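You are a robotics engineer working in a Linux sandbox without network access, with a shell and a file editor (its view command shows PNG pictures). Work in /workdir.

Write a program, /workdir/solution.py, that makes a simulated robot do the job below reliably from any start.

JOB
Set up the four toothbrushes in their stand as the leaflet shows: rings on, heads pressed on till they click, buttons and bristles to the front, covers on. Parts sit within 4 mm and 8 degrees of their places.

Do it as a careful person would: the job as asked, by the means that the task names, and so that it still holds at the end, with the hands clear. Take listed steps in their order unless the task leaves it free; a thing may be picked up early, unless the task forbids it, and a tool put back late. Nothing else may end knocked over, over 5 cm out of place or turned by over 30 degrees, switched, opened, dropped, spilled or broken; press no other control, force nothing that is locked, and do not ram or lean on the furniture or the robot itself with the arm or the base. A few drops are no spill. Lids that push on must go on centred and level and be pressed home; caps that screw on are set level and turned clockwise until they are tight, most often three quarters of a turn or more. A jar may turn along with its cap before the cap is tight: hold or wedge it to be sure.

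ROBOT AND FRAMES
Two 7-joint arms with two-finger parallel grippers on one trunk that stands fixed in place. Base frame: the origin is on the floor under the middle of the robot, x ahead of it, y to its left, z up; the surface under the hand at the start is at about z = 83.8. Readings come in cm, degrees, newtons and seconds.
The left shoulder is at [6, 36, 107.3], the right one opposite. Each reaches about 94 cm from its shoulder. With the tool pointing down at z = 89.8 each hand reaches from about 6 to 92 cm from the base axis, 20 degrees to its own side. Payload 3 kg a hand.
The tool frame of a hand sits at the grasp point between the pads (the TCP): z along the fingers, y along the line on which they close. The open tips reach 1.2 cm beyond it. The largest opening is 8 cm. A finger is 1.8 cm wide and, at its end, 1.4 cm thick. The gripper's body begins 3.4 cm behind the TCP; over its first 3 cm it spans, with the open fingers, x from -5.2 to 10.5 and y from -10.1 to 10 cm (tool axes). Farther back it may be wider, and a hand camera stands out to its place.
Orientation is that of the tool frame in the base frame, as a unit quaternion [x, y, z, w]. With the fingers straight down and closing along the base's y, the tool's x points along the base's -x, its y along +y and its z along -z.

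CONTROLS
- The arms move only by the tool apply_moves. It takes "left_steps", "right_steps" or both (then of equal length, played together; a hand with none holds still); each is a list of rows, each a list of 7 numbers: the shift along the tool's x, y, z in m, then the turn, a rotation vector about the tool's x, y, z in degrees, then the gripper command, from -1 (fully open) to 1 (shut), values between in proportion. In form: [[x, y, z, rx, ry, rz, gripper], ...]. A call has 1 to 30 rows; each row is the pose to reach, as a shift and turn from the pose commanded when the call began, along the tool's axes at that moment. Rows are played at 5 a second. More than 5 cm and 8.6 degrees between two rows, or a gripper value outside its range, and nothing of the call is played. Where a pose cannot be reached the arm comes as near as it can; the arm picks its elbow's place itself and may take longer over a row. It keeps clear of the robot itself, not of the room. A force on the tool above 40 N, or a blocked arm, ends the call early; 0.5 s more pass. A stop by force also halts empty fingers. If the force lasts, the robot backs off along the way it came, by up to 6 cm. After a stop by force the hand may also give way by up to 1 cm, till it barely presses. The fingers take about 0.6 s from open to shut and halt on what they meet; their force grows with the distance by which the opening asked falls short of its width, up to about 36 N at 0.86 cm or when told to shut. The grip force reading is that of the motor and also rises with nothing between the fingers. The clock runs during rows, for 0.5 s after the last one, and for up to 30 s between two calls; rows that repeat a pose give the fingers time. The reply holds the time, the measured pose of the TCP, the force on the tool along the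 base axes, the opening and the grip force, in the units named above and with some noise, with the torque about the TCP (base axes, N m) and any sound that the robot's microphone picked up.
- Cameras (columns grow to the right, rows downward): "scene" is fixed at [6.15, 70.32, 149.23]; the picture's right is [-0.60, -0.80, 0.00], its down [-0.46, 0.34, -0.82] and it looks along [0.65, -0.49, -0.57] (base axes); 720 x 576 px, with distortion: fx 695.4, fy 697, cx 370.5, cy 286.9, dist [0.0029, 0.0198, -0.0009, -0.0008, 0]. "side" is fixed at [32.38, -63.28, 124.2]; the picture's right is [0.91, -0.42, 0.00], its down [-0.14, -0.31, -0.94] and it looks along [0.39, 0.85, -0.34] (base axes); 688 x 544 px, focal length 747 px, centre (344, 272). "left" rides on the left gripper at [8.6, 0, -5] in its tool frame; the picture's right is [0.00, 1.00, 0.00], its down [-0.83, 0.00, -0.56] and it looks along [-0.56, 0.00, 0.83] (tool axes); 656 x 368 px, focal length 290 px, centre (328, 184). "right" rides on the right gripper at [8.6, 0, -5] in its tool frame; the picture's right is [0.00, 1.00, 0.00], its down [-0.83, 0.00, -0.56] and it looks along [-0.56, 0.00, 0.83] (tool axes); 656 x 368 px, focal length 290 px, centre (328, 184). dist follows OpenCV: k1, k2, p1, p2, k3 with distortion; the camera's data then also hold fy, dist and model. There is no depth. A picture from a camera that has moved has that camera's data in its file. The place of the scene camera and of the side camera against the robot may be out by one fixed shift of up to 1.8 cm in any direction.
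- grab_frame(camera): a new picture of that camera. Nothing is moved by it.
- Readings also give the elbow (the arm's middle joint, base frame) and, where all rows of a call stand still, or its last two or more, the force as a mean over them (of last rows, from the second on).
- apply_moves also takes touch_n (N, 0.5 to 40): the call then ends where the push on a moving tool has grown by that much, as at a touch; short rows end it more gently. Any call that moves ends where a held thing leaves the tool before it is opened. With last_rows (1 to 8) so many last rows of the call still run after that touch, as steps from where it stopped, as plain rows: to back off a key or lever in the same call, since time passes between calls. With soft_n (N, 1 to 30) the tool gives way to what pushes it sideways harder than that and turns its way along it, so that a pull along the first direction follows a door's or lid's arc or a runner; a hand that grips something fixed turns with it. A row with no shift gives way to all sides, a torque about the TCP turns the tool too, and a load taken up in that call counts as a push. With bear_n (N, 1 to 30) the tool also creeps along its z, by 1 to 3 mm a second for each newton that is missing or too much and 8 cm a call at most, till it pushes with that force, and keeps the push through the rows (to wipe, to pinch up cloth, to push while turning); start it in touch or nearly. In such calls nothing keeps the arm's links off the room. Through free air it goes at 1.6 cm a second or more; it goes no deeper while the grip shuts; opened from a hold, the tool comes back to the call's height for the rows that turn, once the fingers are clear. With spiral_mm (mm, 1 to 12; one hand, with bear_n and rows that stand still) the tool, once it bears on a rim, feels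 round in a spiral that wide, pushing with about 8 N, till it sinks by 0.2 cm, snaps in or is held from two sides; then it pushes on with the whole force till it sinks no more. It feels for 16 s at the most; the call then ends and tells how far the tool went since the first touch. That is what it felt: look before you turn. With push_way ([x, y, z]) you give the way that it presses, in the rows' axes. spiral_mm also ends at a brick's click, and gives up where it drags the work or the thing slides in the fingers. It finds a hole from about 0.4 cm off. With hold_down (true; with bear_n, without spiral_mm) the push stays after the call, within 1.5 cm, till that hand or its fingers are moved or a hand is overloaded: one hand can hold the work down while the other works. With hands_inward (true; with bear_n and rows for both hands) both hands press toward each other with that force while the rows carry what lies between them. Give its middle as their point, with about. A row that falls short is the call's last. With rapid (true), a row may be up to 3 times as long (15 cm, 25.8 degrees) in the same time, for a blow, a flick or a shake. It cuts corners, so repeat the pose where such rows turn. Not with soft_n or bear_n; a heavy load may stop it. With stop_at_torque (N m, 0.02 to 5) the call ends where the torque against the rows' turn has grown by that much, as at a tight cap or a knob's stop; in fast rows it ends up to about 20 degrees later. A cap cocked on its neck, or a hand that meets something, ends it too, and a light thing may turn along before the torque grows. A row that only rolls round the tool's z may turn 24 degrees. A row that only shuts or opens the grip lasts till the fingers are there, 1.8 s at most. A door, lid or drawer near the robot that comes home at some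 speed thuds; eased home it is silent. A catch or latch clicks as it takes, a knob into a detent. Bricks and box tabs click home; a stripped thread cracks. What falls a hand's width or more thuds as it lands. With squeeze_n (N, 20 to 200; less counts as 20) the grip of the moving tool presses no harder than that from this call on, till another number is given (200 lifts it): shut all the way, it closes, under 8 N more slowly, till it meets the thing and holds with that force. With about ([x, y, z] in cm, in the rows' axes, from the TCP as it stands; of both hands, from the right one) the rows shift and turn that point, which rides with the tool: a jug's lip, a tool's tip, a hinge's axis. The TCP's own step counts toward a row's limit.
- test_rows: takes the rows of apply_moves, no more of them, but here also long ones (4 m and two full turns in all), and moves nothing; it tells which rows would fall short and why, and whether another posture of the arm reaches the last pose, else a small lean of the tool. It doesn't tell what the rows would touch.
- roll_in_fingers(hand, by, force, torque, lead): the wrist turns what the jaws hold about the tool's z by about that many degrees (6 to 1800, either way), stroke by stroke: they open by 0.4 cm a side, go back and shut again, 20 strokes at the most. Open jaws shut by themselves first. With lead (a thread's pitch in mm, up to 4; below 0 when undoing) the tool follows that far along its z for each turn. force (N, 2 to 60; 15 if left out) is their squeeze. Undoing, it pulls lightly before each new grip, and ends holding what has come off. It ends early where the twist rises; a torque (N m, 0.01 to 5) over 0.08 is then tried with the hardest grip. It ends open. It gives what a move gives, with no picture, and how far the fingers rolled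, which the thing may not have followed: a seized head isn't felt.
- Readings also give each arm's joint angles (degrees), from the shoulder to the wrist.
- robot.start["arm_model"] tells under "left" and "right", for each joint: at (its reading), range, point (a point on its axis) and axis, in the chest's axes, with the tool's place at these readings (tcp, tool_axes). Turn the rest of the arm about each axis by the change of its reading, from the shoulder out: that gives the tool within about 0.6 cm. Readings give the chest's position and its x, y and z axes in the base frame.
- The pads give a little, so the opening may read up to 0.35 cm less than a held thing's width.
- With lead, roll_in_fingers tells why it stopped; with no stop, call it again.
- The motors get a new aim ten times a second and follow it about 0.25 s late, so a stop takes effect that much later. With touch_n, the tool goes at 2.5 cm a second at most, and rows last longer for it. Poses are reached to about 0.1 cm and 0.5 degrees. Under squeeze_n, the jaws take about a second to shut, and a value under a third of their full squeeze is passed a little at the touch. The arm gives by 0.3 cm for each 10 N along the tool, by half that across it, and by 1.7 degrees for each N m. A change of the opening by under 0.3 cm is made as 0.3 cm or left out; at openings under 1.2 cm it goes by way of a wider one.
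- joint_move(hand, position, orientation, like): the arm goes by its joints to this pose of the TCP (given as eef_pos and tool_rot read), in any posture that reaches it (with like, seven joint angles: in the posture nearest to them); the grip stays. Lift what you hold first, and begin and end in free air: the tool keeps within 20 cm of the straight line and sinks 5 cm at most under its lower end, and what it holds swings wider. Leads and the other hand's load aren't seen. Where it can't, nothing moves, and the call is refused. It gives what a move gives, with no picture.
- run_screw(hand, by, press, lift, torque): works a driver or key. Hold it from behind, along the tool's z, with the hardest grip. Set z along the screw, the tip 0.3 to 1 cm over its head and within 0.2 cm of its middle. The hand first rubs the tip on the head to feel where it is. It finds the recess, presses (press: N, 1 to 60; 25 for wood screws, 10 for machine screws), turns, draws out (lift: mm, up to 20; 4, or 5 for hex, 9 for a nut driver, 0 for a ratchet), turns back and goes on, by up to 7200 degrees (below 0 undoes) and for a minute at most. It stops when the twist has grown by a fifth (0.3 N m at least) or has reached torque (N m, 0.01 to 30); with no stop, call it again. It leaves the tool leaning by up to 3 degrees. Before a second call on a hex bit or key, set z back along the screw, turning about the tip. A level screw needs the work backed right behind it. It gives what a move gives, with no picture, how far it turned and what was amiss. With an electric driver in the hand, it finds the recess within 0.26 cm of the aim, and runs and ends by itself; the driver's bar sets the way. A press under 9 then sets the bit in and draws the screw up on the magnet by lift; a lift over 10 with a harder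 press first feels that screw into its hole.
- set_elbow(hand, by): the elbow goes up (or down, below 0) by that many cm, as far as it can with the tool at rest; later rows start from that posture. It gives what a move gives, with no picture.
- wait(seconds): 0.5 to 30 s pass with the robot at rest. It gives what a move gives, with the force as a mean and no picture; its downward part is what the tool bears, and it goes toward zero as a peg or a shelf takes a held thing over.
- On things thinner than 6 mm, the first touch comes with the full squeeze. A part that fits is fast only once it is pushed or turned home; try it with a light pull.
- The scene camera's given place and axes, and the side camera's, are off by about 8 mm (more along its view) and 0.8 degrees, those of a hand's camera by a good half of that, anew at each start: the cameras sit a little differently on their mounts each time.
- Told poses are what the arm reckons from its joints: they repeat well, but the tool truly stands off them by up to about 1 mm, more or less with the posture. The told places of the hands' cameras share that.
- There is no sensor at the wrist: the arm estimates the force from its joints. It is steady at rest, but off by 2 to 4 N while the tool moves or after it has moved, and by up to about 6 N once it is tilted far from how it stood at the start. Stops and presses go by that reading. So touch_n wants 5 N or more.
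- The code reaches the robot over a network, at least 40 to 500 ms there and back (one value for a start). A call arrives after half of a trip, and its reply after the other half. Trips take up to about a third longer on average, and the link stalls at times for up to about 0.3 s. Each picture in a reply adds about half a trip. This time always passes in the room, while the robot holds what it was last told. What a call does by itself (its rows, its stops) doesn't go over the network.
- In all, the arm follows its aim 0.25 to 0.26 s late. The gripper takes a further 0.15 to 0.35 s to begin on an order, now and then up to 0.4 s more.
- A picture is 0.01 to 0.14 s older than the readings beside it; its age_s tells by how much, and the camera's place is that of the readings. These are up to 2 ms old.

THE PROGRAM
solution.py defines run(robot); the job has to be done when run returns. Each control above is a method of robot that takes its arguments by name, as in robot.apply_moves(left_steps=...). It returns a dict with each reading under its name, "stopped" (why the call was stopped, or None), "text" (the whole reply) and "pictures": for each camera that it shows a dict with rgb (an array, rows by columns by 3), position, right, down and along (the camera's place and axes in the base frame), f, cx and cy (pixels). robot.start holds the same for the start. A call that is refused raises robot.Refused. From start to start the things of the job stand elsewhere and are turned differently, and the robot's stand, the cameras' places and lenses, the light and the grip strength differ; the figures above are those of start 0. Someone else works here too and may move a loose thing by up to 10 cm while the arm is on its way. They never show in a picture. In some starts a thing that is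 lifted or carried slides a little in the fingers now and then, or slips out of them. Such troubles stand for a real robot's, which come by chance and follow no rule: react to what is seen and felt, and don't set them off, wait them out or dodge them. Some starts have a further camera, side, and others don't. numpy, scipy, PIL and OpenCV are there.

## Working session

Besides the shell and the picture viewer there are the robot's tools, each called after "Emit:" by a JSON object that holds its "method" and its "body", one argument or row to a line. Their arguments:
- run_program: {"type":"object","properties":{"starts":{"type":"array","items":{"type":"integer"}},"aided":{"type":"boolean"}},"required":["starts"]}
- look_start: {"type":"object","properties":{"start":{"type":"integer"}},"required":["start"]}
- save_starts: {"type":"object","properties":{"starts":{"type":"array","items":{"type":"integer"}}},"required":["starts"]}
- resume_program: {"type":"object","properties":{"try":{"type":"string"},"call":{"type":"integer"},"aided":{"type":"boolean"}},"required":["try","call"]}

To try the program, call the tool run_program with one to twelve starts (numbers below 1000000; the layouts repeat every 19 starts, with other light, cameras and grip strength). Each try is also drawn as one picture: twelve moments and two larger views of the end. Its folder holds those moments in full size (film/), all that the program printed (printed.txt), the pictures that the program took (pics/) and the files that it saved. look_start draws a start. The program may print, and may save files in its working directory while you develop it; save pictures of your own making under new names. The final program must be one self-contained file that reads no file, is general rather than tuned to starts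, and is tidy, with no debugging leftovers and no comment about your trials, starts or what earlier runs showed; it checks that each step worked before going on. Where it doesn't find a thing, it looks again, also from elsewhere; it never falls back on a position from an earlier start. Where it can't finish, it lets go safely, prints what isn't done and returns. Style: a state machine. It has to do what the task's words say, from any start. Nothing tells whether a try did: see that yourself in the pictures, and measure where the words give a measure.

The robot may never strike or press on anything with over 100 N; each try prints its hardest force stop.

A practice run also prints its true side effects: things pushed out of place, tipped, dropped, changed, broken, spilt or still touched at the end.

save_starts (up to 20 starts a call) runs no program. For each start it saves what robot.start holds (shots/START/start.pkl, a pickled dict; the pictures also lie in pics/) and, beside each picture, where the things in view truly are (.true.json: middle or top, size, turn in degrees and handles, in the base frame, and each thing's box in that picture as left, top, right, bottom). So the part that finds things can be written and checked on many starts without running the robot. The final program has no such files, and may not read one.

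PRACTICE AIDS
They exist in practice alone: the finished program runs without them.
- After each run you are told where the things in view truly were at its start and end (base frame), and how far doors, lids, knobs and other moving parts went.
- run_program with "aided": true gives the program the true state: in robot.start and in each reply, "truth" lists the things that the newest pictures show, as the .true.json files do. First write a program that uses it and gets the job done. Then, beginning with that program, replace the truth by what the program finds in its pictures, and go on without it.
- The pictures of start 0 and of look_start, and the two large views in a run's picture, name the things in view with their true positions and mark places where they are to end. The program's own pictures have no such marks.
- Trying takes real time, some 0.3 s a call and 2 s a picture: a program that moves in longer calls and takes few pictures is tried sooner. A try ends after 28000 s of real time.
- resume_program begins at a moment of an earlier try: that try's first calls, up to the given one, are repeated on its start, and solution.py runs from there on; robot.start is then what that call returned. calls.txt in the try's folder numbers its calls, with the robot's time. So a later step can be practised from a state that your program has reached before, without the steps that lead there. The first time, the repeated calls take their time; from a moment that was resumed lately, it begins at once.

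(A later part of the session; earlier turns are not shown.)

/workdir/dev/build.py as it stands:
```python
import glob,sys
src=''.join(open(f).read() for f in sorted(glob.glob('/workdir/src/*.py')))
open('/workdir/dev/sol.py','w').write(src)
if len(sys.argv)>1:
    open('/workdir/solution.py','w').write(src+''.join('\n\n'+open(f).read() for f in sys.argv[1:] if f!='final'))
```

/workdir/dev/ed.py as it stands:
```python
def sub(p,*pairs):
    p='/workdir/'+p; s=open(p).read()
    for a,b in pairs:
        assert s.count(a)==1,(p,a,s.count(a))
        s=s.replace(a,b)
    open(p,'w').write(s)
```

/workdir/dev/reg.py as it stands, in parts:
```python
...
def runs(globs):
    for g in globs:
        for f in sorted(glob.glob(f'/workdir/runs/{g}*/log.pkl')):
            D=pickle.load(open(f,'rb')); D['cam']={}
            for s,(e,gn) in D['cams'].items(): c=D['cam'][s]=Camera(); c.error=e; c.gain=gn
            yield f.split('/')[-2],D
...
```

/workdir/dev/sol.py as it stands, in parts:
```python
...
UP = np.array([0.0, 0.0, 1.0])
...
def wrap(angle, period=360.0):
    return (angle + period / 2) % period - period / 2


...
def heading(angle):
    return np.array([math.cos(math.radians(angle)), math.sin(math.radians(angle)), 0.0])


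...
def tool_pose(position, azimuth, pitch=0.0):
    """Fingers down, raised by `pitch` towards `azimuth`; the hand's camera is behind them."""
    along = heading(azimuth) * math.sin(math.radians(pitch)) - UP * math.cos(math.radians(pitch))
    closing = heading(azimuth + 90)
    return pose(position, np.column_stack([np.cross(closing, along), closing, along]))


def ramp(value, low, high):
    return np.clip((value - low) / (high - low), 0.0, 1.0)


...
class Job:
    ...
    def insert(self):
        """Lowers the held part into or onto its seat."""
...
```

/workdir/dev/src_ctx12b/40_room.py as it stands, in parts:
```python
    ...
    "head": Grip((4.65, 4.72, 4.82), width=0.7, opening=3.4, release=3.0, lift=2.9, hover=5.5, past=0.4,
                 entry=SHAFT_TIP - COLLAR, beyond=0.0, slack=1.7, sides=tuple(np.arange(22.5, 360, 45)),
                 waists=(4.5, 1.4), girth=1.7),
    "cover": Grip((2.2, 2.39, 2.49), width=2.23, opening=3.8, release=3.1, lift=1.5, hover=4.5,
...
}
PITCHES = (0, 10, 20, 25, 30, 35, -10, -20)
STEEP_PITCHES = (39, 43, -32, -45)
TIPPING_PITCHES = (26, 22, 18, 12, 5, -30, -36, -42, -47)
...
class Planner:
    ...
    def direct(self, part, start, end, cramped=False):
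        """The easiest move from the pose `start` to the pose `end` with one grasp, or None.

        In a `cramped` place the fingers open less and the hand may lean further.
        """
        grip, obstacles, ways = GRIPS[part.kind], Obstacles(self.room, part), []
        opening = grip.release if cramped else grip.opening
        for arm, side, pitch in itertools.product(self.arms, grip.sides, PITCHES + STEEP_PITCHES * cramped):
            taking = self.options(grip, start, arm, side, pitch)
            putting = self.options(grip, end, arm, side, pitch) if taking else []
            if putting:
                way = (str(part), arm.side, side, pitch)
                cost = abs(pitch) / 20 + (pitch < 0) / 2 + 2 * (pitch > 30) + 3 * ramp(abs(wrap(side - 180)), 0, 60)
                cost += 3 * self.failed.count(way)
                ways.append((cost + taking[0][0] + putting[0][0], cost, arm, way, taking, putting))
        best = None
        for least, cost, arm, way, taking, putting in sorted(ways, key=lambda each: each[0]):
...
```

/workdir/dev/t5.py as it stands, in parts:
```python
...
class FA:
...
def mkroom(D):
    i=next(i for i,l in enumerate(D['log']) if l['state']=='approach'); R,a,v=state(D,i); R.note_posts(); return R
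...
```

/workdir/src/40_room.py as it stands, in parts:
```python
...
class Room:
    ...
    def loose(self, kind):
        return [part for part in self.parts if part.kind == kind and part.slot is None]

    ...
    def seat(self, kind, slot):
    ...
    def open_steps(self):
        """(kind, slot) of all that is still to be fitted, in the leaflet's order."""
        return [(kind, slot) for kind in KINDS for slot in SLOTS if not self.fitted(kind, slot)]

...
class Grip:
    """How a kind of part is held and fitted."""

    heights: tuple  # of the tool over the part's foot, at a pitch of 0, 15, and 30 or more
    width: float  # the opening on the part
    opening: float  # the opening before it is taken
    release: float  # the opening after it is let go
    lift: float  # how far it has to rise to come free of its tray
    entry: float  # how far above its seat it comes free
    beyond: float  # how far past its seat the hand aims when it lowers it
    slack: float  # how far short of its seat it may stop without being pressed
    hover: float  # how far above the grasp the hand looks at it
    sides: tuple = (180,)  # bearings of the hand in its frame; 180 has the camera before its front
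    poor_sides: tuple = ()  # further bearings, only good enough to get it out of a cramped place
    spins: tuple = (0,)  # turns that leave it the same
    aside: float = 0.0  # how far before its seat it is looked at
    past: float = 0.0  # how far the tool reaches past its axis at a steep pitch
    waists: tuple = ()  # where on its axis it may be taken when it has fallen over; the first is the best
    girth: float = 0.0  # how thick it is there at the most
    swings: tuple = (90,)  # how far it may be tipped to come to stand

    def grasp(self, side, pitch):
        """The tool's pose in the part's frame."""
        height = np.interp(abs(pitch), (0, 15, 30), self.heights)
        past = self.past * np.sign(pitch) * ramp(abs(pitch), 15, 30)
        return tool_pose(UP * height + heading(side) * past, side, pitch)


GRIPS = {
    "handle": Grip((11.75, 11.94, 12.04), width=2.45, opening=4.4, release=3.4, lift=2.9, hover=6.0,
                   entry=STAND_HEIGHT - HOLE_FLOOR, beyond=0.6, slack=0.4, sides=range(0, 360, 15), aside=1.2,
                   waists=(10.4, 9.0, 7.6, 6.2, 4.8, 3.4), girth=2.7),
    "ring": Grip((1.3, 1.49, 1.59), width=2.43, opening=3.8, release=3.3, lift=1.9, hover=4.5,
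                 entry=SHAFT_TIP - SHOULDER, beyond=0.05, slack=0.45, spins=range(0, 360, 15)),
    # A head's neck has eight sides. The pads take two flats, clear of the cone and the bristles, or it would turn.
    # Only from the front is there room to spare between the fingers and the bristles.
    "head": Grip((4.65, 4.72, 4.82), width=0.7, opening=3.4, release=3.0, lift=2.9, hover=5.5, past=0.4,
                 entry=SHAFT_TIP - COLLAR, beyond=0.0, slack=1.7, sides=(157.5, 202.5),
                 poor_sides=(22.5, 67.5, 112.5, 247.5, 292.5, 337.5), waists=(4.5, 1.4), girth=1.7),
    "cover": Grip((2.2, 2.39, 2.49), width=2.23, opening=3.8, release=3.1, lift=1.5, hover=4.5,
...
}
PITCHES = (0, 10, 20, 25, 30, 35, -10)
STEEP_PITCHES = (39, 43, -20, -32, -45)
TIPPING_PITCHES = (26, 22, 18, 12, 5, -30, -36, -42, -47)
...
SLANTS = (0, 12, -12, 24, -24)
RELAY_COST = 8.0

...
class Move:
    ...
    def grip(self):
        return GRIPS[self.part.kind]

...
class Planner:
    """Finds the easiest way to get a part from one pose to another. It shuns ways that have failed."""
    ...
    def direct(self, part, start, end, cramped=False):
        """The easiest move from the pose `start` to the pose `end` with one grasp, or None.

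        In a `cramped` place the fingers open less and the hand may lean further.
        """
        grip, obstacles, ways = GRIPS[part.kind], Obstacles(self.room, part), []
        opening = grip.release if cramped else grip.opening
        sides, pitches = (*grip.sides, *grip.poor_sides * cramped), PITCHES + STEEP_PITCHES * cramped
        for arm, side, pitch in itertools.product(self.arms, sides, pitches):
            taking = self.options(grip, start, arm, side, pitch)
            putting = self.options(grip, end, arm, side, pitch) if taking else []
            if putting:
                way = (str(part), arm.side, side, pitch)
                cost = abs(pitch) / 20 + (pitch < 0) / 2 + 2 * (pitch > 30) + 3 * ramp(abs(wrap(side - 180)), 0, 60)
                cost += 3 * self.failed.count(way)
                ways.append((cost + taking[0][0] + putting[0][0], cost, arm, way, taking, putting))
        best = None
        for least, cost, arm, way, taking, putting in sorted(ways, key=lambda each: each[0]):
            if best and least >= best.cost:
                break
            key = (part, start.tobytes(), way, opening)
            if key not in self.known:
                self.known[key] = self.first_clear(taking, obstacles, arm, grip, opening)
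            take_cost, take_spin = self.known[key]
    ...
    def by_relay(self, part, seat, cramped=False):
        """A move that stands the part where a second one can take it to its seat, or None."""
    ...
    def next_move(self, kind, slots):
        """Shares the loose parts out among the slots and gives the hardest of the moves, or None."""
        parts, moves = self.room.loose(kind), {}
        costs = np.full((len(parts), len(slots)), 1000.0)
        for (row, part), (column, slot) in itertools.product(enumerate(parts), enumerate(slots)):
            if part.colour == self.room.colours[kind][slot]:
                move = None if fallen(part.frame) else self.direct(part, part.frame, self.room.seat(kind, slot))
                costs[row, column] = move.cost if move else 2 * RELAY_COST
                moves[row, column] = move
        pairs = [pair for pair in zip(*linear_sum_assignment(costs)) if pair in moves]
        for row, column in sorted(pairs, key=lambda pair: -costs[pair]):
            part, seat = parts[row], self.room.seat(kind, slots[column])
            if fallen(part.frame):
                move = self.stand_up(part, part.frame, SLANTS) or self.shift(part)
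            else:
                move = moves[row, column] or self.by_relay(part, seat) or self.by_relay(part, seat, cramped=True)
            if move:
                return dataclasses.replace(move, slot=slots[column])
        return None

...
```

```bash
cd /workdir && cat dev/t5.py && ls runs | tr '\n' ' ' | cut -c1-3000; cat dev/exh2.py
```

```text
"""offline planner test on the logged first survey of runs (or on shots): t5.py run-globs"""
import sys; sys.path.insert(0,'/workdir/dev')
from reg import *
import os
class FA:
    span=property(lambda s:s.gap)
    def __init__(s,side):
        s.side=side; s.sign=1 if side=='left' else -1; s.shoulder=np.array([6,36*s.sign,107.3]); s.load=None; s.gap=8
        s.tool=tool_pose((61,52*s.sign,111),0,-12)
    def held_body(s): return (s.load.shape, s.tool@s.in_hand)
def dbg(R,a,goal):
    O=Obstacles(R)
    for t in (a.tool,goal):
        P=Posture(a.shoulder,t); print('   ',t[:3,3],bearing(t[:3,1])-90,'stretch',P.stretch,'roll',P.roll,P.possible,'clear',O.in_passing(a,t),P.distance(O.points))
def mkroom(D):
    i=next(i for i,l in enumerate(D['log']) if l['state']=='approach'); R,a,v=state(D,i); R.note_posts(); return R
def play(R,name,paths=None):
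    A=[FA('left'),FA('right')]; out=[]; t0=time.process_time(); tr=0
    while R.open_steps():
        kind=R.open_steps()[0][0]; m=Planner(R,A,[]).next_move(kind,[sl for k,sl in R.open_steps() if k==kind])
        if not m: out.append(kind+' NONE'); break
        a=m.arm; o=[x for x in A if x is not a][0]; o.tool=FA(o.side).tool; p=m.part; g=m.grip; a.gap=g.opening; fl=''
        hov=m.at_part(g.hover); t1=time.process_time()
        if not Route(R,a,hov).find(): fl+='!go'; dbg(R,a,hov)
        R.parts.remove(p); a.load=p; a.in_hand=inverse(m.at_part(0))@p.frame; a.gap=g.width; a.tool=m.at_part(g.lift)
        goal=m.before_target(); rt=Route(R,a,goal); r=rt.find(); tr+=time.process_time()-t1
        if not r: fl+='!carry'; dbg(R,a,goal)
        else:
            P=paced([a.tool,*r],1.1 if kind=='handle' else 1.8); C=[apply(x@a.in_hand,p.shape.corners) for x in P]
            Z=np.array([R.ground.under(c,0) for c in C]); fl+=f" n{len(Z)} z{Z.min():.1f}/{np.median(Z):.1f}/{Z.max():.1f}"+(' HIGH' if len(r)<5 else '')
            if paths is not None: paths.append((kind,np.array([c.mean(0) for c in C]),Z))
        d=m.target; a.tool=m.at_target(g.hover); a.load=None; p.frame=d; p.slot=None if m.relay else m.slot; R.parts.append(p)
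        out.append(f"{kind[:2]}{'R%s'%d[:2,3].round() if m.relay else m.slot}{a.side[0]} {wrap(m.way[2]-180):.0f}/{m.way[3]:.0f} c{m.cost:.0f}{fl}")
        if len(out)>26: break
    out=[o for o in out if o[:2] in os.environ.get('K','ha ri he co') or 'NONE' in o or '!' in o or 'R' in o[:3]]
    print(name,'edge %.0f'%R.ground.edge,'cpu',round(time.process_time()-t0),round(tr),' | '.join(out),flush=True)
if __name__=='__main__':
    for name,D in runs(sys.argv[1:]):
        play(mkroom(D),name)
002_start0 003_start0 005_start1 005_start12 005_start15 005_start17 005_start18 005_start2 005_start5 005_start9 006_start0 007_start0 008_start0 009_start0 010_start0 011_start0 012_start0 013_start0 014_start0 014_start1 014_start9 015_start0 015_start1 015_start9 016_start10 016_start11 016_start12 016_start18 016_start2 016_start3 016_start4 016_start5 016_start6 016_start7 016_start8 016_start9 017_start2 018_start6 019_start7 020_start13 020_start18 020_start2 020_start7 021_start14 021_start16 021_start2 021_start7 022_start0 022_start3 022_start8 023_start14 023_start15 023_start16 023_start17 024_start17 025_start16 026_start0 026_start3 027_start19 027_start20 027_start21 027_start22 027_start23 027_start24 027_start25 027_start26 028_start27 028_start28 028_start29 028_start30 028_start31 028_start32 028_start37 029_start38 029_start41 029_start43 029_start46 029_start48 030_start100 030_start101 030_start102 030_start103 030_start104 031_start38 031_start41 032_start103 032_start2 032_start21 032_start37 032_start40 032_start45 032_start56 032_start7 033_start2 034_start2 035_start2 036_start2 037_start2 038_start2 039_start14 039_start17 039_start2 039_start21 039_start48 039_start9 040_start20 040_start23 040_start28 041_start28 041_start47 042_start33 042_start34 043_start105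 043_start106 043_start107 043_start108 043_start109 043_start110 043_start111 043_start112 043_start113 043_start114 044_start115 044_start116 044_start117 044_start118 044_start119 044_start120 044_start121 044_start122 044_start123 045_start122 046_start122 047_start122 
def _exp(self):
    room = self.room; arm = self.arms[0]
    part = min(room.loose("head"), key=lambda p: norm(p.place[:2] - [77.2, -2.5]))
    grip = GRIPS["head"]; self.make_way_for(arm); arm.aim_opening(3.4)
    yaw0 = yaw_of(part.frame); z0 = part.frame[2, 3]
    self.travel(arm, raised(part.frame @ grip.grasp(112.5, 20), 5.5))
    def true():
        _T["truth"] = self.robot.grab_frame(camera=arm.side)["truth"]
        t = _true("head", part.frame); return _tframe(t), t
    seen = sight_loose(room, part, arm.look()); fr, t = true(); _say("seen", seen[:3, 3], yaw_of(seen), t)
    last = None
    for side, pitch, dx, dy, dz, dyaw in TRIALS:
        fr, t0 = true()
        foot = np.array([*seen[:2, 3], z0 + dz])
        goal = upright(foot, yaw_of(fr) + dyaw) @ grip.grasp(180 + side, pitch); az = bearing(goal[:3, 1]) - 90
        goal = shifted(goal, heading(az) * dx + heading(az + 90) * dy)
        if not Posture(arm.shoulder, raised(goal, 5.5)).possible or Obstacles(room, part).from_arm(arm, goal, 3.4) < -0.1:
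            _say("skip", side, pitch, strain(arm, goal, 5.5), Obstacles(room, part).from_arm(arm, goal, 3.4)); continue
        if (side, pitch) != last:
            arm.follow([raised(arm.tool, 5.5 * (last is not None))]); self.travel(arm, raised(goal, 5.5)); last = side, pitch
        arm.play([*paced([arm.tool, goal], 1.0), goal, goal])
        arm.shut(); gap = arm.gap; low = arm.tool
        fr1, t1 = true()
        arm.play([raised(low, 0.5), raised(low, 1), raised(low, 1)])
        fr2, t2 = true()
        _say(f"T {side} {pitch} dx {dx} dy {dy} dz {dz} dyaw {dyaw}: turn {wrap(t1['yaw'] - t0['yaw']):.0f} lifted {wrap(t2['yaw'] - t0['yaw']):.0f} tilt {t0['tilt']}->{t1['tilt']},{t2['tilt']} gap {gap}")
        arm.play([low] * 2)
        back_by = wrap(yaw0 - yaw_of(fr2))
        if abs(back_by) > 6:
            about = pose(foot)
            arm.play([about @ pose(rotation=turn(UP * back_by * s)) @ inverse(about) @ low for s in np.linspace(0, 1, int(abs(back_by) / 6) + 3)[1:]])
        arm.open_to(3.4)
_J = [(0, 0, 0, 2), (-.12, -.08, .05, 2), (.12, .1, .08, -2), (-.2, .15, .1, 3), (.2, -.15, .1, 3), (0, -.2, .15, -3), (0, .2, .15, 4), (-.1, 0, -.08, 0)]
TRIALS = [(side, pitch, *j) for side, pitch in ((-67.5, 20), (-67.5, 25), (-67.5, 30), (-67.5, 35), (-112.5, 30), (-112.5, 25), (-112.5, 20), (-112.5, 10), (-112.5, 0), (-112.5, -20)) for j in _J]
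_survey8 = Job.survey
def _survey3(self):
    _survey8(self)
    try: _exp(self)
    except Exception as e: _say("ERR", repr(e))
    arm = self.arms[0]; arm.follow([raised(arm.tool, 6)])
    return None
Job.survey = _survey3
```

```bash
cd /workdir && grep -h '^T\|T -' runs/047_start122/dev.txt | awk '{print $0}' | sed 's/.*T -/-/' | awk '{k=$1" "$2; t[k]=t[k]" "$12"/"$14} END{for(k in t) print k":"t[k]}' | sort; grep -c skip runs/047_start122/dev.txt; grep skip runs/047_start122/dev.txt | awk '{print $(NF-3), $(NF-2)}' | sort | uniq -c; grep -h 'T -\|T [0-9]' runs/046_start122/dev.txt | sed 's/.*T //' | awk '{k=$1" "$2; t[k]=t[k]" "$12"/"$14} END{for(k in t) print k":"t[k]}' | sort
```

```text
-112.5 -20: 3/3
-112.5 30: 14/14
-67.5 20: 1/1 2/2 -5/-5 2/2 3/2 3/3 3/3 0/0
-67.5 25: 0/0 3/3 -3/-3 2/2 5/3 -3/-3 3/3 2/2
-67.5 30: 0/0 2/2 1/1 1/1 3/2 -14/-14 6/6 -3/-3
-67.5 35: -1/-1 -4/-4 -2/-2 -10/-10 5/5
49
      7 -112.5 -20
      8 -112.5 0
      8 -112.5 10
      8 -112.5 20
      8 -112.5 25
      7 -112.5 30
      3 -67.5 35
-112.5 30: 12/12
-67.5 30: -1/-1
```

```bash
cd /workdir && python3 - <<'E'
import sys; sys.path.insert(0,'dev')
from ed import sub
sub('src/40_room.py',
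("""    poor_sides: tuple = ()  # further bearings, only good enough to get it out of a cramped place
""","""    touchiness: float = 0.0  # what a grasp costs at the most for coming steeply from the side or from behind
"""),
("""        return tool_pose(UP * height + heading(side) * past, side, pitch)

""","""        return tool_pose(UP * height + heading(side) * past, side, pitch)

    def cost(self, side, pitch):
        aside = abs(wrap(side - 180))
        return (abs(pitch) / 20 + (pitch < 0) / 2 + 2 * (pitch > 30) + 3 * ramp(aside, 0, 60)
                + self.touchiness * ramp(aside + abs(pitch), 88, 115))

"""),
("""    # Only from the front is there room to spare between the fingers and the bristles.
""","""    # The further from the front they come, the less room there is between the fingers and the bristles.
"""),
("""slack=1.7, sides=(157.5, 202.5),
                 poor_sides=(22.5, 67.5, 112.5, 247.5, 292.5, 337.5), waists=(4.5, 1.4), girth=1.7),""",
"""slack=1.7, sides=tuple(np.arange(22.5, 360, 45)),
                 touchiness=45, waists=(4.5, 1.4), girth=1.7),"""),
("""PITCHES = (0, 10, 20, 25, 30, 35, -10)
STEEP_PITCHES = (39, 43, -20, -32, -45)""","""PITCHES = (0, 10, 20, 25, 30, 35, -10, -20)
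STEEP_PITCHES = (39, 43, -32, -45)"""),
("""        sides, pitches = (*grip.sides, *grip.poor_sides * cramped), PITCHES + STEEP_PITCHES * cramped
        for arm, side, pitch in itertools.product(self.arms, sides, pitches):
""","""        for arm, side, pitch in itertools.product(self.arms, grip.sides, PITCHES + STEEP_PITCHES * cramped):
"""),
("""                cost = abs(pitch) / 20 + (pitch < 0) / 2 + 2 * (pitch > 30) + 3 * ramp(abs(wrap(side - 180)), 0, 60)
                cost += 3 * self.failed.count(way)
""","""                cost = grip.cost(side, pitch) + 3 * self.failed.count(way)
"""),
("""                costs[row, column] = move.cost if move else 2 * RELAY_COST
""","""                costs[row, column] = min(move.cost, RELAY_COST) if move else RELAY_COST
"""),
("""            else:
                move = moves[row, column] or self.by_relay(part, seat) or self.by_relay(part, seat, cramped=True)
""","""            elif costs[row, column] < RELAY_COST:
                move = moves[row, column]
            else:
                choices = filter(None, (moves[row, column], self.by_relay(part, seat)))
                move = min(choices, key=lambda each: each.cost, default=None) or self.by_relay(part, seat, cramped=True)
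"""),
("RELAY_COST = 8.0","RELAY_COST = 16.0"),
)
E
grep -n RELAY_COST src/*.py
cat > dev/t10.py <<'E'
"""heads only, no routes: t10.py run-globs"""
import sys; sys.path.insert(0,'/workdir/dev')
from t5 import *
seen=set()
for name,D in runs(sys.argv[1:]):
    n=int(name.split('start')[1])%19
    if n in seen or (os.environ.get('L') and str(n) not in os.environ['L'].split()): continue
    seen.add(n); R=mkroom(D); A=[FA('left'),FA('right')]; out=[]; begun=None; t0=time.process_time()
    for kind in ('handle','ring'):
        for s in range(4):
            p=next(p for p in R.loose(kind) if p.colour==R.colours[kind][s]); p.frame=R.seat(kind,s); p.slot=s
    while R.open_steps()[0][0]=='head' and len(out)<12:
        m=Planner(R,A,[]).next_move('head',[begun] if begun is not None else [sl for k,sl in R.open_steps() if k=='head'])
        if not m: out.append('NONE'); break
        m.part.frame=m.target; m.part.slot=None if m.relay else m.slot; begun=m.slot if m.relay else None
        out.append(f"{'R' if m.relay else ''}{m.slot}{m.arm.side[0]} {wrap(m.way[2]-180):.0f}/{m.way[3]:.0f} c{m.cost:.0f}")
    print(n,'cpu %.0f'%(time.process_time()-t0),' | '.join(out),flush=True)
E
python3 dev/build.py; export OMP_NUM_THREADS=1
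(L="0 1 2 3 4 5 6 7 8 9" timeout 560 python3 dev/t10.py '02[378]*' '03[29]*' '045*' > /tmp/a.txt 2>&1 &  L="10 11 12 13 14 15 16 17 18" timeout 560 python3 dev/t10.py '02[378]*' '03[29]*' '045*' > /tmp/b.txt 2>&1; wait); cat /tmp/a.txt /tmp/b.txt
```

```text
src/40_room.py:323:RELAY_COST = 16.0
src/40_room.py:565:                costs[row, column] = min(move.cost, RELAY_COST) if move else RELAY_COST
src/40_room.py:572:            elif costs[row, column] < RELAY_COST:
0 cpu 2 0l -22/10 c5 | 1l 22/30 c4 | 2l 22/10 c3 | 3r 22/25 c4
1 cpu 1 0r 22/30 c6 | 1r 22/30 c5 | 2r 22/30 c4 | 3r 22/25 c4
2 cpu 24 R0r -22/25 c7 | 0l -22/10 c2 | R1r 22/20 c9 | 1l 22/25 c4 | R2r 22/20 c8 | 2l 22/30 c4 | R3r 22/20 c9 | 3l 22/30 c5
3 cpu 2 1r 22/35 c7 | 2r 22/30 c4 | 0l -22/30 c3 | 3r 22/20 c3
4 cpu 2 1r 22/20 c4 | 0r -22/30 c6 | 2r 22/20 c3 | 3r -22/0 c5
5 cpu 6 3l 22/30 c5 | 2l -22/20 c4 | 0l 22/20 c4 | R1l -22/10 c7 | 1l -22/0 c4
6 cpu 10 R0r -22/30 c9 | 0l -22/20 c3 | 1r 22/30 c6 | 2r 22/30 c4 | 3r 22/20 c3
7 cpu 1 0l -22/25 c4 | 1r 22/30 c4 | 2r 22/25 c3 | 3r 22/20 c3
8 cpu 2 1r 22/30 c5 | 0l -68/10 c6 | 2r 22/30 c4 | 3r 22/25 c4
9 cpu 1 3r -22/35 c9 | 2r -22/30 c4 | 1r -22/20 c3 | 0r -22/10 c3
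14 cpu 23 R0r 22/25 c9 | 0l -22/20 c2 | R1r 22/25 c8 | 1l 22/20 c3 | 3r 22/35 c10 | R2r 22/30 c12 | 2l -68/20 c6
15 cpu 13 R0r 68/10 c10 | 0l -22/20 c2 | 1r 22/30 c5 | 2r 22/30 c5 | 3r 22/30 c3
16 cpu 4 R0r -22/10 c8 | 0l -22/10 c2 | 1r 22/30 c4 | 2r 22/20 c3 | 3r 22/10 c3
17 cpu 9 R0r 68/20 c12 | 0l 22/20 c3 | 1r 22/35 c9 | 2r 22/30 c5 | 3r 22/30 c4
10 cpu 1 0l -68/10 c8 | 1l -68/20 c7 | 2r 22/30 c5 | 3r 22/25 c4
11 cpu 2 0l 22/35 c8 | 1l 22/25 c4 | 2l -22/0 c4 | 3l -68/20 c5
12 cpu 5 R3r 22/20 c6 | 3l -22/10 c2 | 2l -68/10 c7 | 1l -22/30 c5 | R0r 22/25 c7 | 0l 22/0 c3
13 cpu 1 1r 22/30 c5 | 0l -22/20 c5 | 2r 22/30 c4 | 3r 22/20 c3
18 cpu 2 R0r -22/10 c8 | 0l -22/20 c3 | 1r 22/35 c8 | 2r 22/30 c6 | 3r 22/30 c5
```

```bash
cd /workdir && cat src/45_stock.py
```

```text
# --------------------------------------------------------------------------- keeping track

LEAST_SUPPORT = 0.3
HEAD_PERCH = 1.1  # how far above its seat a head rests on its shaft until it is pressed


def find_stand_again(room, views):
    """Looks for the stand, which may have been moved with what is in it. Returns whether it shows."""
    guesses, riders = [], []
    if room.stand:
        guesses.append(room.stand.frame)
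        riders = [(part.shape, inverse(room.stand.frame) @ part.frame) for part in room.parts if part.slot is not None]
    feet = [(HOLE_PLACES[part.slot], frame) for part in room.parts if part.kind == "handle" and part.slot is not None
            for frame in find_standing("handle", part.colour, 1, views, room.ground, [])]
    for (y, frame), (other_y, other) in itertools.combinations_with_replacement(feet, 2):
        yaw = yaw_of(frame) if y == other_y else bearing((other - frame)[:3, 3] / (other_y - y)) - 90
        guesses.append(upright([*frame[:2, 3], room.ground.height], yaw) @ pose((0, -y, 0)))
    frame = find_stand(views, room.ground.height, guesses, lambda guess: [(shape, guess @ on) for shape, on in riders])
    if frame is None:
        return False
    if room.stand:
        room.shift_thing(room.stand, frame)
    else:
        room.stand = Thing("stand", "white", upright([*frame[:2, 3], room.ground.height], yaw_of(frame)))
        for kind, names, table in zip(KINDS, (HANDLE_COLOURS, RING_COLOURS), read_labels(frame, views)):
            order = linear_sum_assignment(-table - 0.3 * np.eye(len(SLOTS)))[1]
            room.colours[kind] = tuple(names[index] for index in order)
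    return True


def lacking(room):
    """How many parts of each kind and colour are not accounted for."""
    wanted = collections.Counter((kind, colour) for kind in KINDS for colour in room.colours[kind])
    return wanted - collections.Counter((part.kind, part.colour) for part in room.parts)


def note_seated(room, views):
    """Notes parts that have dropped onto their own seats. A handle or a head counts as loose there."""
    for kind, slot in room.open_steps():
        if room.base(kind, slot):
            part = Thing(kind, room.colours[kind][slot], None, None if kind in ("handle", "head") else slot)
            seat = raised(room.seat(kind, slot), HEAD_PERCH * (kind == "head"))
            guesses = [spun(seat, yaw) for yaw in (LOOKS[kind][2] if part.slot is None else (0,))]
            found = locate(part.shape, guesses, views, room.bodies(), resting(part.shape, 0.15, 10, lift=0.25))
            if found.score > LOOKS[kind][3]:
                part.frame = found.frame
                room.parts.append(part)


def take_stock(room, views):
    """Finds the stand and the loose parts afresh. Returns the names of what doesn't show."""
    room.ground.map_out(views)
    known, at_first = room.loose("cover"), room.stand is None
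    room.parts = [part for part in room.parts if part.slot is not None]
    missing = [] if find_stand_again(room, views) else ["stand"]
    note_seated(room, views)
    for (kind, colour), count in lacking(room).items():
        frames = find_standing(kind, colour, count, views, room.ground, room.bodies(), room.stand and room.stand.frame)
        room.parts += [Thing(kind, colour, frame) for frame in frames]
    for (kind, colour), count in lacking(room).items():
        if kind in ("handle", "head"):
            frames = find_lying(kind, colour, count, views, room.ground, room.bodies())
            room.parts += [Thing(kind, colour, frame) for frame in frames]
    for cover in [] if at_first else room.loose("cover"):
        same = next((old for old in known if norm((old.place - cover.place)[:2]) < 0.8), None)
        cover.in_doubt = same is None or same.in_doubt
        if same and fallen(same.frame) and not same.in_doubt:
            cover.frame = same.frame
    room.note_posts()
    return missing + [str(Thing(kind, colour, None)) for kind, colour in lacking(room).elements()]


def borne_out(found, thing):
    """Whether a fit shows the thing with its own colour. A head that has fallen may hide its bristles."""
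    own = found.support - 0.2 if fallen(found.frame) else found.support_of(thing.shape.pieces[0].colour)
    return min(found.support, own) > LEAST_SUPPORT


def button_shows(frame, view, plainly=False):
    """Whether a handle at this pose turns its button to the camera."""
    sight = apply(inverse(frame), view.eye) - BUTTON
    return sight[0] > (0.37 if plainly else 0.24) * norm(sight)


def yaw_doubt(thing, frame, view, usual):
    """A standing handle's turn shows only from the side that has the button, a ring's not at all."""
    aside = thing.kind == "handle" and not fallen(frame) and not button_shows(frame, view)
    return 0.2 if thing.kind == "ring" or aside else usual


def sight_loose(room, part, view):
    """The pose of a loose part from close by; None if it isn't there."""
    give = (0.15, 1.5) if fallen(part.frame) else ()
    others, doubt_at = room.neighbours(part), resting(part.shape, 0.5, yaw_doubt(part, part.frame, view, 8), *give)
    found = fit(part.shape, part.frame, [view], doubt_at(part.frame), others, reach=0.5)
    if found.support < (0.55 if part.kind == "handle" else 0.7):
        yaws = (0,) if fallen(part.frame) or part.kind == "handle" else LOOKS[part.kind][2]
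        again = locate(part.shape, turned_round(part.shape, part.frame, yaws), [view], others, doubt_at)
        found = max(found, again, key=lambda each: each.support)
    return found.frame if borne_out(found, part) else None


def sight_cover(room, cover, views):
    """The pose of a cover that may lie on any of its six faces."""
    shape, middle, fits = cover.shape, pose(cover.shape.middle), []
    floor = apply(cover.frame, shape.corners)[:, 2].min()
    for rotation in (np.eye(3), turn((180, 0, 0)), *(turn(UP * yaw) @ turn((0, 90, 0)) for yaw in range(0, 360, 90))):
        guess = cover.frame @ middle @ pose(rotation=rotation) @ inverse(middle)
        guess = raised(guess, floor - apply(guess, shape.corners)[:, 2].min())
        found = fit(shape, guess, views, resting(shape, 0.3, 8, 0.1, 1)(guess), room.neighbours(cover))
        found.score = (found.borne_out - np.where(found.colours == "mouth", 0.45, 0.6)).sum()
        fits.append(found)
    return max(fits, key=lambda found: found.score).frame


def sight_fitted(room, thing, view, loose=1.0):
    """The fit of the stand or of a part in it, which is within about `loose` times the usual doubt."""
    if thing.kind == "stand":
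        doubt = resting(thing.shape, 0.3 * loose, 2 * loose, lift=0.08, lean=0.1)
    else:
        yaw = yaw_doubt(thing, thing.frame, view, 5 * loose)
        doubt = resting(thing.shape, 0.25 * loose, yaw, lift=0.08 * loose, lean=0.5 * loose)
    return fit(thing.shape, thing.frame, [view], doubt(thing.frame), room.neighbours(thing), reach=0.45 * loose)


def in_place(room, part, view):
    """Whether a fitted part shows at its seat. A cover speaks for the head that it hides."""
    shown = part.kind == "head" and room.fitted("cover", part.slot) or part
    return borne_out(sight_fitted(room, shown, view, loose=1.4), shown)


def seek_button(room, handle, view):
    """The pose of a fitted handle with its button where it shows best, or else just out of sight."""
    choices, doubt_at = [(0.45, spun(handle.frame, 110 - room.askew(handle)))], resting(handle.shape, 0.15, 8)
    for angle in range(0, 360, 15):
        guess = spun(handle.frame, angle)
        if button_shows(guess, view):
            found = fit(handle.shape, guess, [view], doubt_at(guess), room.neighbours(handle), reach=0.45)
            choices.append((found.support_of("button") + 0.15 * (angle == 0), found.frame))
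    return max(choices, key=lambda choice: choice[0])[1]


def sight_held(room, arm, view, slid=False):
    """The fit of the part in a hand. If it has `slid`, it may hang far lower and askew."""
    view = View(view.picture, view.camera, view.tool, view.gap)
    shape, frame = arm.held_body()
    about = tool_pose(view.tool[:3, 3], bearing(view.tool[:3, 1]) - 90)
    flat_sided = arm.load.kind in ("head", "cover") and not slid
    doubt = Doubt(about, (0.06, 0.06, 0.07), (0.8, 1.0, 0.2 if flat_sided else yaw_doubt(arm.load, frame, view, 3)))
    found = fit(shape, frame, [view], doubt, room.bodies(), reach=0.3)
    if slid or found.support < 0.5:
        spare = shape.corners[:, 2].max() - inverse(arm.in_hand)[2, 3] + FINGER_TIP
        guesses = [frame @ pose((0, 0, -drop)) for drop in np.arange(0, spare, 0.5)]
        loosely = Doubt(about, (0.3, 0.06, 0.3), (2.0, 3.0, 4 * doubt.sizes[5]))
        rough = locate(shape, guesses, [view], room.bodies(), lambda guess: loosely)
        again = fit(shape, rough.frame, [view], doubt, room.bodies(), reach=0.3)
        if again.support > found.support + 0.12:
            return again
    return found
```

```bash
cd /workdir && cat src/30_arm.py
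```

```text
# --------------------------------------------------------------------------- arms

class Setback(Exception):
    """A step didn't go as planned."""


UPPER_ARM, ELBOW_OFFSET, FOREARM, WRIST_OFFSET, HAND_LENGTH = 32.66, 8.25, 39.28, 8.8, 21.04
LONGEST_STRETCH = 71.5
MIDDLE_ROLL, ROLL_PLAY = -45.0, 152.0


class Posture:
    """How an arm stands, elbow up, with its tool at a pose.

    With a `lean` below 0 the upper arm leans back, and the shoulder may swing round to its stop.
    With an `excess` above 0 the arm is at or beyond one of its limits.
    """

    def __init__(self, shoulder, tool):
        along = tool[:3, 2]
        self.flange = tool[:3, 3] - HAND_LENGTH * along
        forearm = self.flange - shoulder
        for _ in range(3):
            outward = forearm - (forearm @ along) * along
            outward /= norm(outward)
            self.wrist = self.flange - WRIST_OFFSET * outward
            self.stretch = norm(self.wrist - shoulder)
            line = (self.wrist - shoulder) / self.stretch
            above = UP - line[2] * line
            run = min(UPPER_ARM, (UPPER_ARM ** 2 - FOREARM ** 2 + self.stretch ** 2) / (2 * self.stretch))
            self.elbow = shoulder + run * line + math.sqrt(UPPER_ARM ** 2 - run ** 2) * above / norm(above)
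            forearm = (self.wrist - self.elbow) / norm(self.wrist - self.elbow)
        self.across = np.cross(outward, along)
        self.lean = (self.elbow - shoulder) @ heading(bearing(line)) - ELBOW_OFFSET
        roll = np.sign(shoulder[1]) * math.degrees(math.atan2(-outward @ tool[:3, 1], -outward @ tool[:3, 0]))
        self.roll = wrap(roll - MIDDLE_ROLL) + MIDDLE_ROLL
        self.bend = angle_between(forearm, along)
        self.swivel = angle_between(np.cross(forearm, along), np.cross(forearm, shoulder - self.elbow))
        self.excess = max(self.stretch - LONGEST_STRETCH, 30 - self.stretch, (self.swivel - 135) / 10,
                          max(abs(self.roll - MIDDLE_ROLL) - ROLL_PLAY, 14 - self.bend, self.bend - 148) / 10)
        self.possible = self.excess < 0

    def distance(self, points):
        """Least distance of the points from the forearm and the wrist."""
        least = np.inf
        for start, end in ((self.elbow, self.wrist + 7 * self.across), (self.elbow, self.wrist - 7 * self.across),
                           (self.wrist, self.flange)):
            share = np.clip((points - start) @ (end - start) / norm(end - start) ** 2, 0, 1)
            least = min(least, norm(points - start - share[:, None] * (end - start)).min(initial=np.inf) - 6.0)
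        return least


def between(first, second, share):
    swing = turn_vector(second @ inverse(first))
    return pose(first[:3, 3] + share * (second[:3, 3] - first[:3, 3]), turn(share * swing) @ first[:3, :3])


def paced(path, step):
    """Poses a row apart along a path, `step` apart at the most, easing off at both its ends."""
    ends = np.cumsum([0, *(max(distance / step, angle / 7.5, 0.05) for distance, angle in map(apart, path, path[1:]))])
    shares = np.linspace(0, 1, math.ceil(1.5 * ends[-1]) + 1)[1:]
    marks = np.interp((3 - 2 * shares) * shares ** 2 * ends[-1], ends, range(len(path)))
    legs = np.minimum(marks.astype(int), len(path) - 2)
    return [between(path[leg], path[leg + 1], mark - leg) for leg, mark in zip(legs, marks)]


class Arm:
    """One arm, with its latest readings and its camera."""

    def __init__(self, robot, side, readings):
        self.robot = robot
        self.side = side
        self.readings = readings
        self.sign = 1 if side == "left" else -1
        self.shoulder = np.array(readings["chest position"]) + [6.0, 36.0 * self.sign, 0.0]
        self.camera = Camera()
        self.calibrated = False
        self.first_joints = list(readings[side + "_joint angles"])
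        self.grip = 1 - self.gap / 4
        self.load = None
        self.in_hand = None

    @property
    def tool(self):
        rotation = Rotation.from_quat(self.readings[self.side + "_tool_rot"])
        return pose(self.readings[self.side + "_eef_pos"], rotation.as_matrix())

    @property
    def gap(self):
        return min(8.0, max(0.0, self.readings[self.side + "_finger_gap"]))

    @property
    def span(self):
        """The opening that the fingers have or are about to take."""
        return self.gap if self.load else 4 * (1 - self.grip)

    def rows(self, poses):
        steps = [inverse(self.tool) @ each for each in poses]
        return {self.side + "_steps": [[*map(float, step[:3, 3] / 100), *map(float, turn_vector(step)), self.grip]
                                       for step in steps]}

    def play(self, poses, **options):
        """Plays one row for each pose. Returns why the call stopped early, if it did."""
        reply = self.robot.apply_moves(**self.rows(poses), **options)
        self.readings.update(reply, heard=reply.get("heard", ""))
        if self.load and self.gap < 0.2:
            lost, self.load = self.load, None
            raise Setback(f"the {lost} slipped out of the fingers")
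        if self.load and "left the tool" in (reply["stopped"] or ""):
            raise Setback(f"the {self.load} slid in the fingers")
        return reply["stopped"]

    def follow(self, path):
        """Goes through the poses of a path: slowly with a load, else briskly from corner to corner."""
        if self.load:
            poses = paced([self.tool, *path], 1.1 if self.load.kind == "handle" else 1.8)
        else:
            poses = [each for leg in zip([self.tool, *path], path) for each in paced(leg, 3.5)]
        poses.append(poses[-1])
        for first in range(0, len(poses), 29):
            part = poses[first:first + 29]
            stopped = self.play([between(self.tool, part[0], 0.5), *part] if first else part)
            if stopped or any(np.greater(apart(self.tool, part[-1]), (2, 8))):
                raise Setback(f"the {self.side} arm didn't get through: {stopped or 'it fell short'}")
        if any(np.greater(apart(self.tool, path[-1]), (0.12, 0.8))):
            self.play([path[-1]] * 2)

    def twisted(self):
        """Whether the elbow has wandered far from its usual place."""
        return norm(Posture(self.shoulder, self.tool).elbow - self.readings[self.side + "_elbow"]) > 12

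    def untwist(self, goal):
        """Goes through free air to a pose, into the posture that the arm had at first."""
        self.readings.update(self.robot.joint_move(
            hand=self.side, position=goal[:3, 3].tolist(),
            orientation=Rotation.from_matrix(goal[:3, :3]).as_quat().tolist(), like=self.first_joints))

    def feel_towards(self, goal, force, step=0.35):
        """Goes slowly to a pose. Returns whether it met something on the way."""
        count = int(np.clip(apart(self.tool, goal)[0] / step, 2, 28))
        poses = [between(self.tool, goal, min(1, i / count)) for i in range(1, count + 2)]
        return bool(self.play(poses, touch_n=force))

    def lower_to(self, goal, force, slack):
        """Feels its way down to a pose. Returns whether it got within `slack` of it.

        The force reading is unsteady, so a first stop on the way is tried again, slower and a little harder.
        """
        for push, step in ((force, 0.35), (force + 3, 0.15)):
            self.feel_towards(goal, push, step)
            if self.tool[2, 3] < goal[2, 3] + slack:
                return True
        return False

    def feel_round(self):
        """Bears down on a rim and feels round in a spiral for the way in."""
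        self.play([self.tool] * 3, bear_n=10, spiral_mm=5, push_way=[float(share) for share in -self.tool[2, :3]])

    def press_towards(self, goal, force):
        """Presses down towards a pose that lies beyond a stop, then takes the push off. Returns what was heard."""
        stopped = self.feel_towards(goal, force, step=0.15)
        heard = self.readings["heard"]
        if not stopped:  # the next rows count from the pose that was asked for, not from where the tool got
            self.play([raised(self.tool, self.tool[2, 3] - goal[2, 3] - 0.15)] * 2)
        return heard

    def aim_opening(self, gap):
        """Sets the opening that the fingers take during the next move."""
        self.grip = 1 - gap / 4

    def open_to(self, gap):
        self.aim_opening(gap)
        self.load = None
        self.play([self.tool] * 3)

    def shut(self):
        """Closes gently, so as not to knock a light part round, then takes the full grip."""
        self.grip = 1.0
        for squeeze in (20, 200):
            self.play([self.tool] * 2, squeeze_n=squeeze)

    def held_body(self):
        return (self.load.shape, self.tool @ self.in_hand) if self.load else None

    def look(self):
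        picture = self.robot.grab_frame(camera=self.side)["pictures"][self.side]
        return View(picture, self.camera, self.tool, self.gap, self.held_body())
```

```bash
cd /workdir && grep -l "head slid\|head slipped" runs/*/printed.txt runs/*/dev.txt 2>/dev/null | xargs grep -h -H "Setback" | cut -c1-150 | head -50; echo; cat runs/*/printed.txt | grep Setback | sed 's/(teal\|black\|pink\|purple\|yellow\|red\|green\|orange) //' | cut -c1-70 | sort | uniq -c | sort -rn | head -30
```

```text
runs/020_start2/printed.txt:Setback: the green ring slipped out of the fingers.
runs/020_start2/printed.txt:Setback: the head slipped out of the fingers.
runs/020_start2/printed.txt:Setback: the head slipped out of the fingers.
runs/020_start2/printed.txt:Setback: no head that is still needed was found within reach.
runs/020_start2/printed.txt:Setback: no head that is still needed was found within reach.
runs/032_start37/printed.txt:Setback: the head slipped out of the fingers.
runs/032_start37/printed.txt:Setback: the fingers met something on their way down to the head.
runs/032_start37/printed.txt:Setback: the fingers met something on their way down to the head.
runs/032_start37/printed.txt:Setback: there is no clear way for the right hand.
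runs/044_start120/printed.txt:Setback: the head slipped out of the fingers.
runs/020_start2/dev.txt:  !! carry Setback('the green ring slipped out of the fingers')
runs/020_start2/dev.txt:  !! carry Setback('the head slipped out of the fingers')
runs/020_start2/dev.txt:  !! carry Setback('the head slipped out of the fingers')
runs/020_start2/dev.txt:  !! choose Setback('no head that is still needed was found within reach')
runs/020_start2/dev.txt:  !! choose Setback('no head that is still needed was found within reach')
runs/032_start37/dev.txt:  !! carry Setback('the head slipped out of the fingers')
runs/032_start37/dev.txt:  !! grasp Setback('the fingers met something on their way down to the head')
runs/032_start37/dev.txt:  !! grasp Setback('the fingers met something on their way down to the head')
runs/032_start37/dev.txt:  !! carry Setback('there is no clear way for the right hand')

     16 Setback: there is no clear way for the right hand.
     10 Setback: row 1 steps farther than a row can; nothing moved.
      9 Setback: the head was dropped on purpose.
      9 Setback: the  handle slid in the fingers.
      9 Setback: no handle that is still needed was found within reach.
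      8 Setback: no head that is still needed was found within reach.
      7 Setback: the  ring slipped out of the fingers.
      7 Setback: no ring that is still needed was found within reach.
      6 Setback: the head is no longer where it was.
      6 Setback: the fingers met something on their way down to the  handle.
      6 Setback: the cover was dropped on purpose.
      6 Setback: the  ring was dropped on purpose.
      6 Setback: the  handle was dropped on purpose.
      5 Setback: there is no clear way for the left hand.
      5 Setback: the right arm didn't get through: None.
      4 Setback: the head slipped out of the fingers.
      4 Setback: the head didn't go down to its seat.
      4 Setback: the fingers met something on their way down to the head.
      4 Setback: the cover slipped out of the fingers.
      4 Setback: the cover didn't go down to its seat.
      4 Setback: the  handle is no longer where it was.
      3 Setback: the teal handle slid in the fingers.
      3 Setback: the orange ring was dropped on purpose.
      3 Setback: the cover is no longer where it was.
      3 Setback: the  ring didn't go over the collar.
      3 Setback: the  ring didn't go down to its seat.
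      3 Setback: the  handle slipped out of the fingers.
      3 <run_path>.Setback: the right arm didn't get through: None
      3     raise Setback(f"the {self.side} arm didn't get through: {stopped}"
      2 Setback: the teal handle slipped out of the fingers.
```

```bash
cd /workdir && python3 dev/build.py final && awk 'length>120' solution.py | wc -l && python3 -m pyflakes solution.py 2>&1 | head; grep -n "dev\|_say\|truth\|open(" solution.py | head; wc -l solution.py; cp -r src dev/src_ctx13a; cat dev/judge.py
```

```text
0
python3.13: No module named pyflakes
2472 solution.py
"""judge.py: reads lines 'start; standx standy yaw; handle x y z yaw *4; ...' from the pasted end truths"""
import re,sys,numpy as np
def wrap(a,p=360): return (a+p/2)%p-p/2
for line in sys.stdin:
    if not line.strip(): continue
    n,rest=line.split(':',1)
    T=[(m[1].strip(),np.array(eval(m[2])),float(m[3])) for m in re.finditer(r'([a-z ]+) (\[[^\]]+\]) (-?\d+)',rest)]
    s=T[0]; a=np.radians(s[2]+90); fr=-np.array([np.cos(a),np.sin(a)]); left=np.array([-np.sin(a),np.cos(a)])
    seats=[s[1][:2]+left*y for y in (7.5,2.5,-2.5,-7.5)]
    want={'teal':0,'black':1,'pink':2,'purple':3,'yellow':0,'red':1,'green':2,'orange':3}; w={}
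    for name,p,yaw in T[1:]:
        kind='handle' if name in('teal','black','pink','purple') else 'ring' if name in want else name
        off={'cover':0.3,'head':0.07}.get(kind,0)*fr; z={'handle':92.1,'ring':97.1,'head':101.1,'cover':103.8}[kind]
        d=[np.linalg.norm([*(p[:2]-q-off),p[2]-z]) for q in seats]; k=want.get(name,int(np.argmin(d)))
        e=0 if kind=='ring' else abs(wrap(yaw-s[2],90 if kind=='cover' else 360))
        w.setdefault(kind,[]).append((k,d[k],e))
    print(n,' '.join(f"{k} n{len({x[0] for x in v})} {10*max(x[1] for x in v):.1f}mm {max(x[2] for x in v):.0f}deg" for k,v in w.items()))
```

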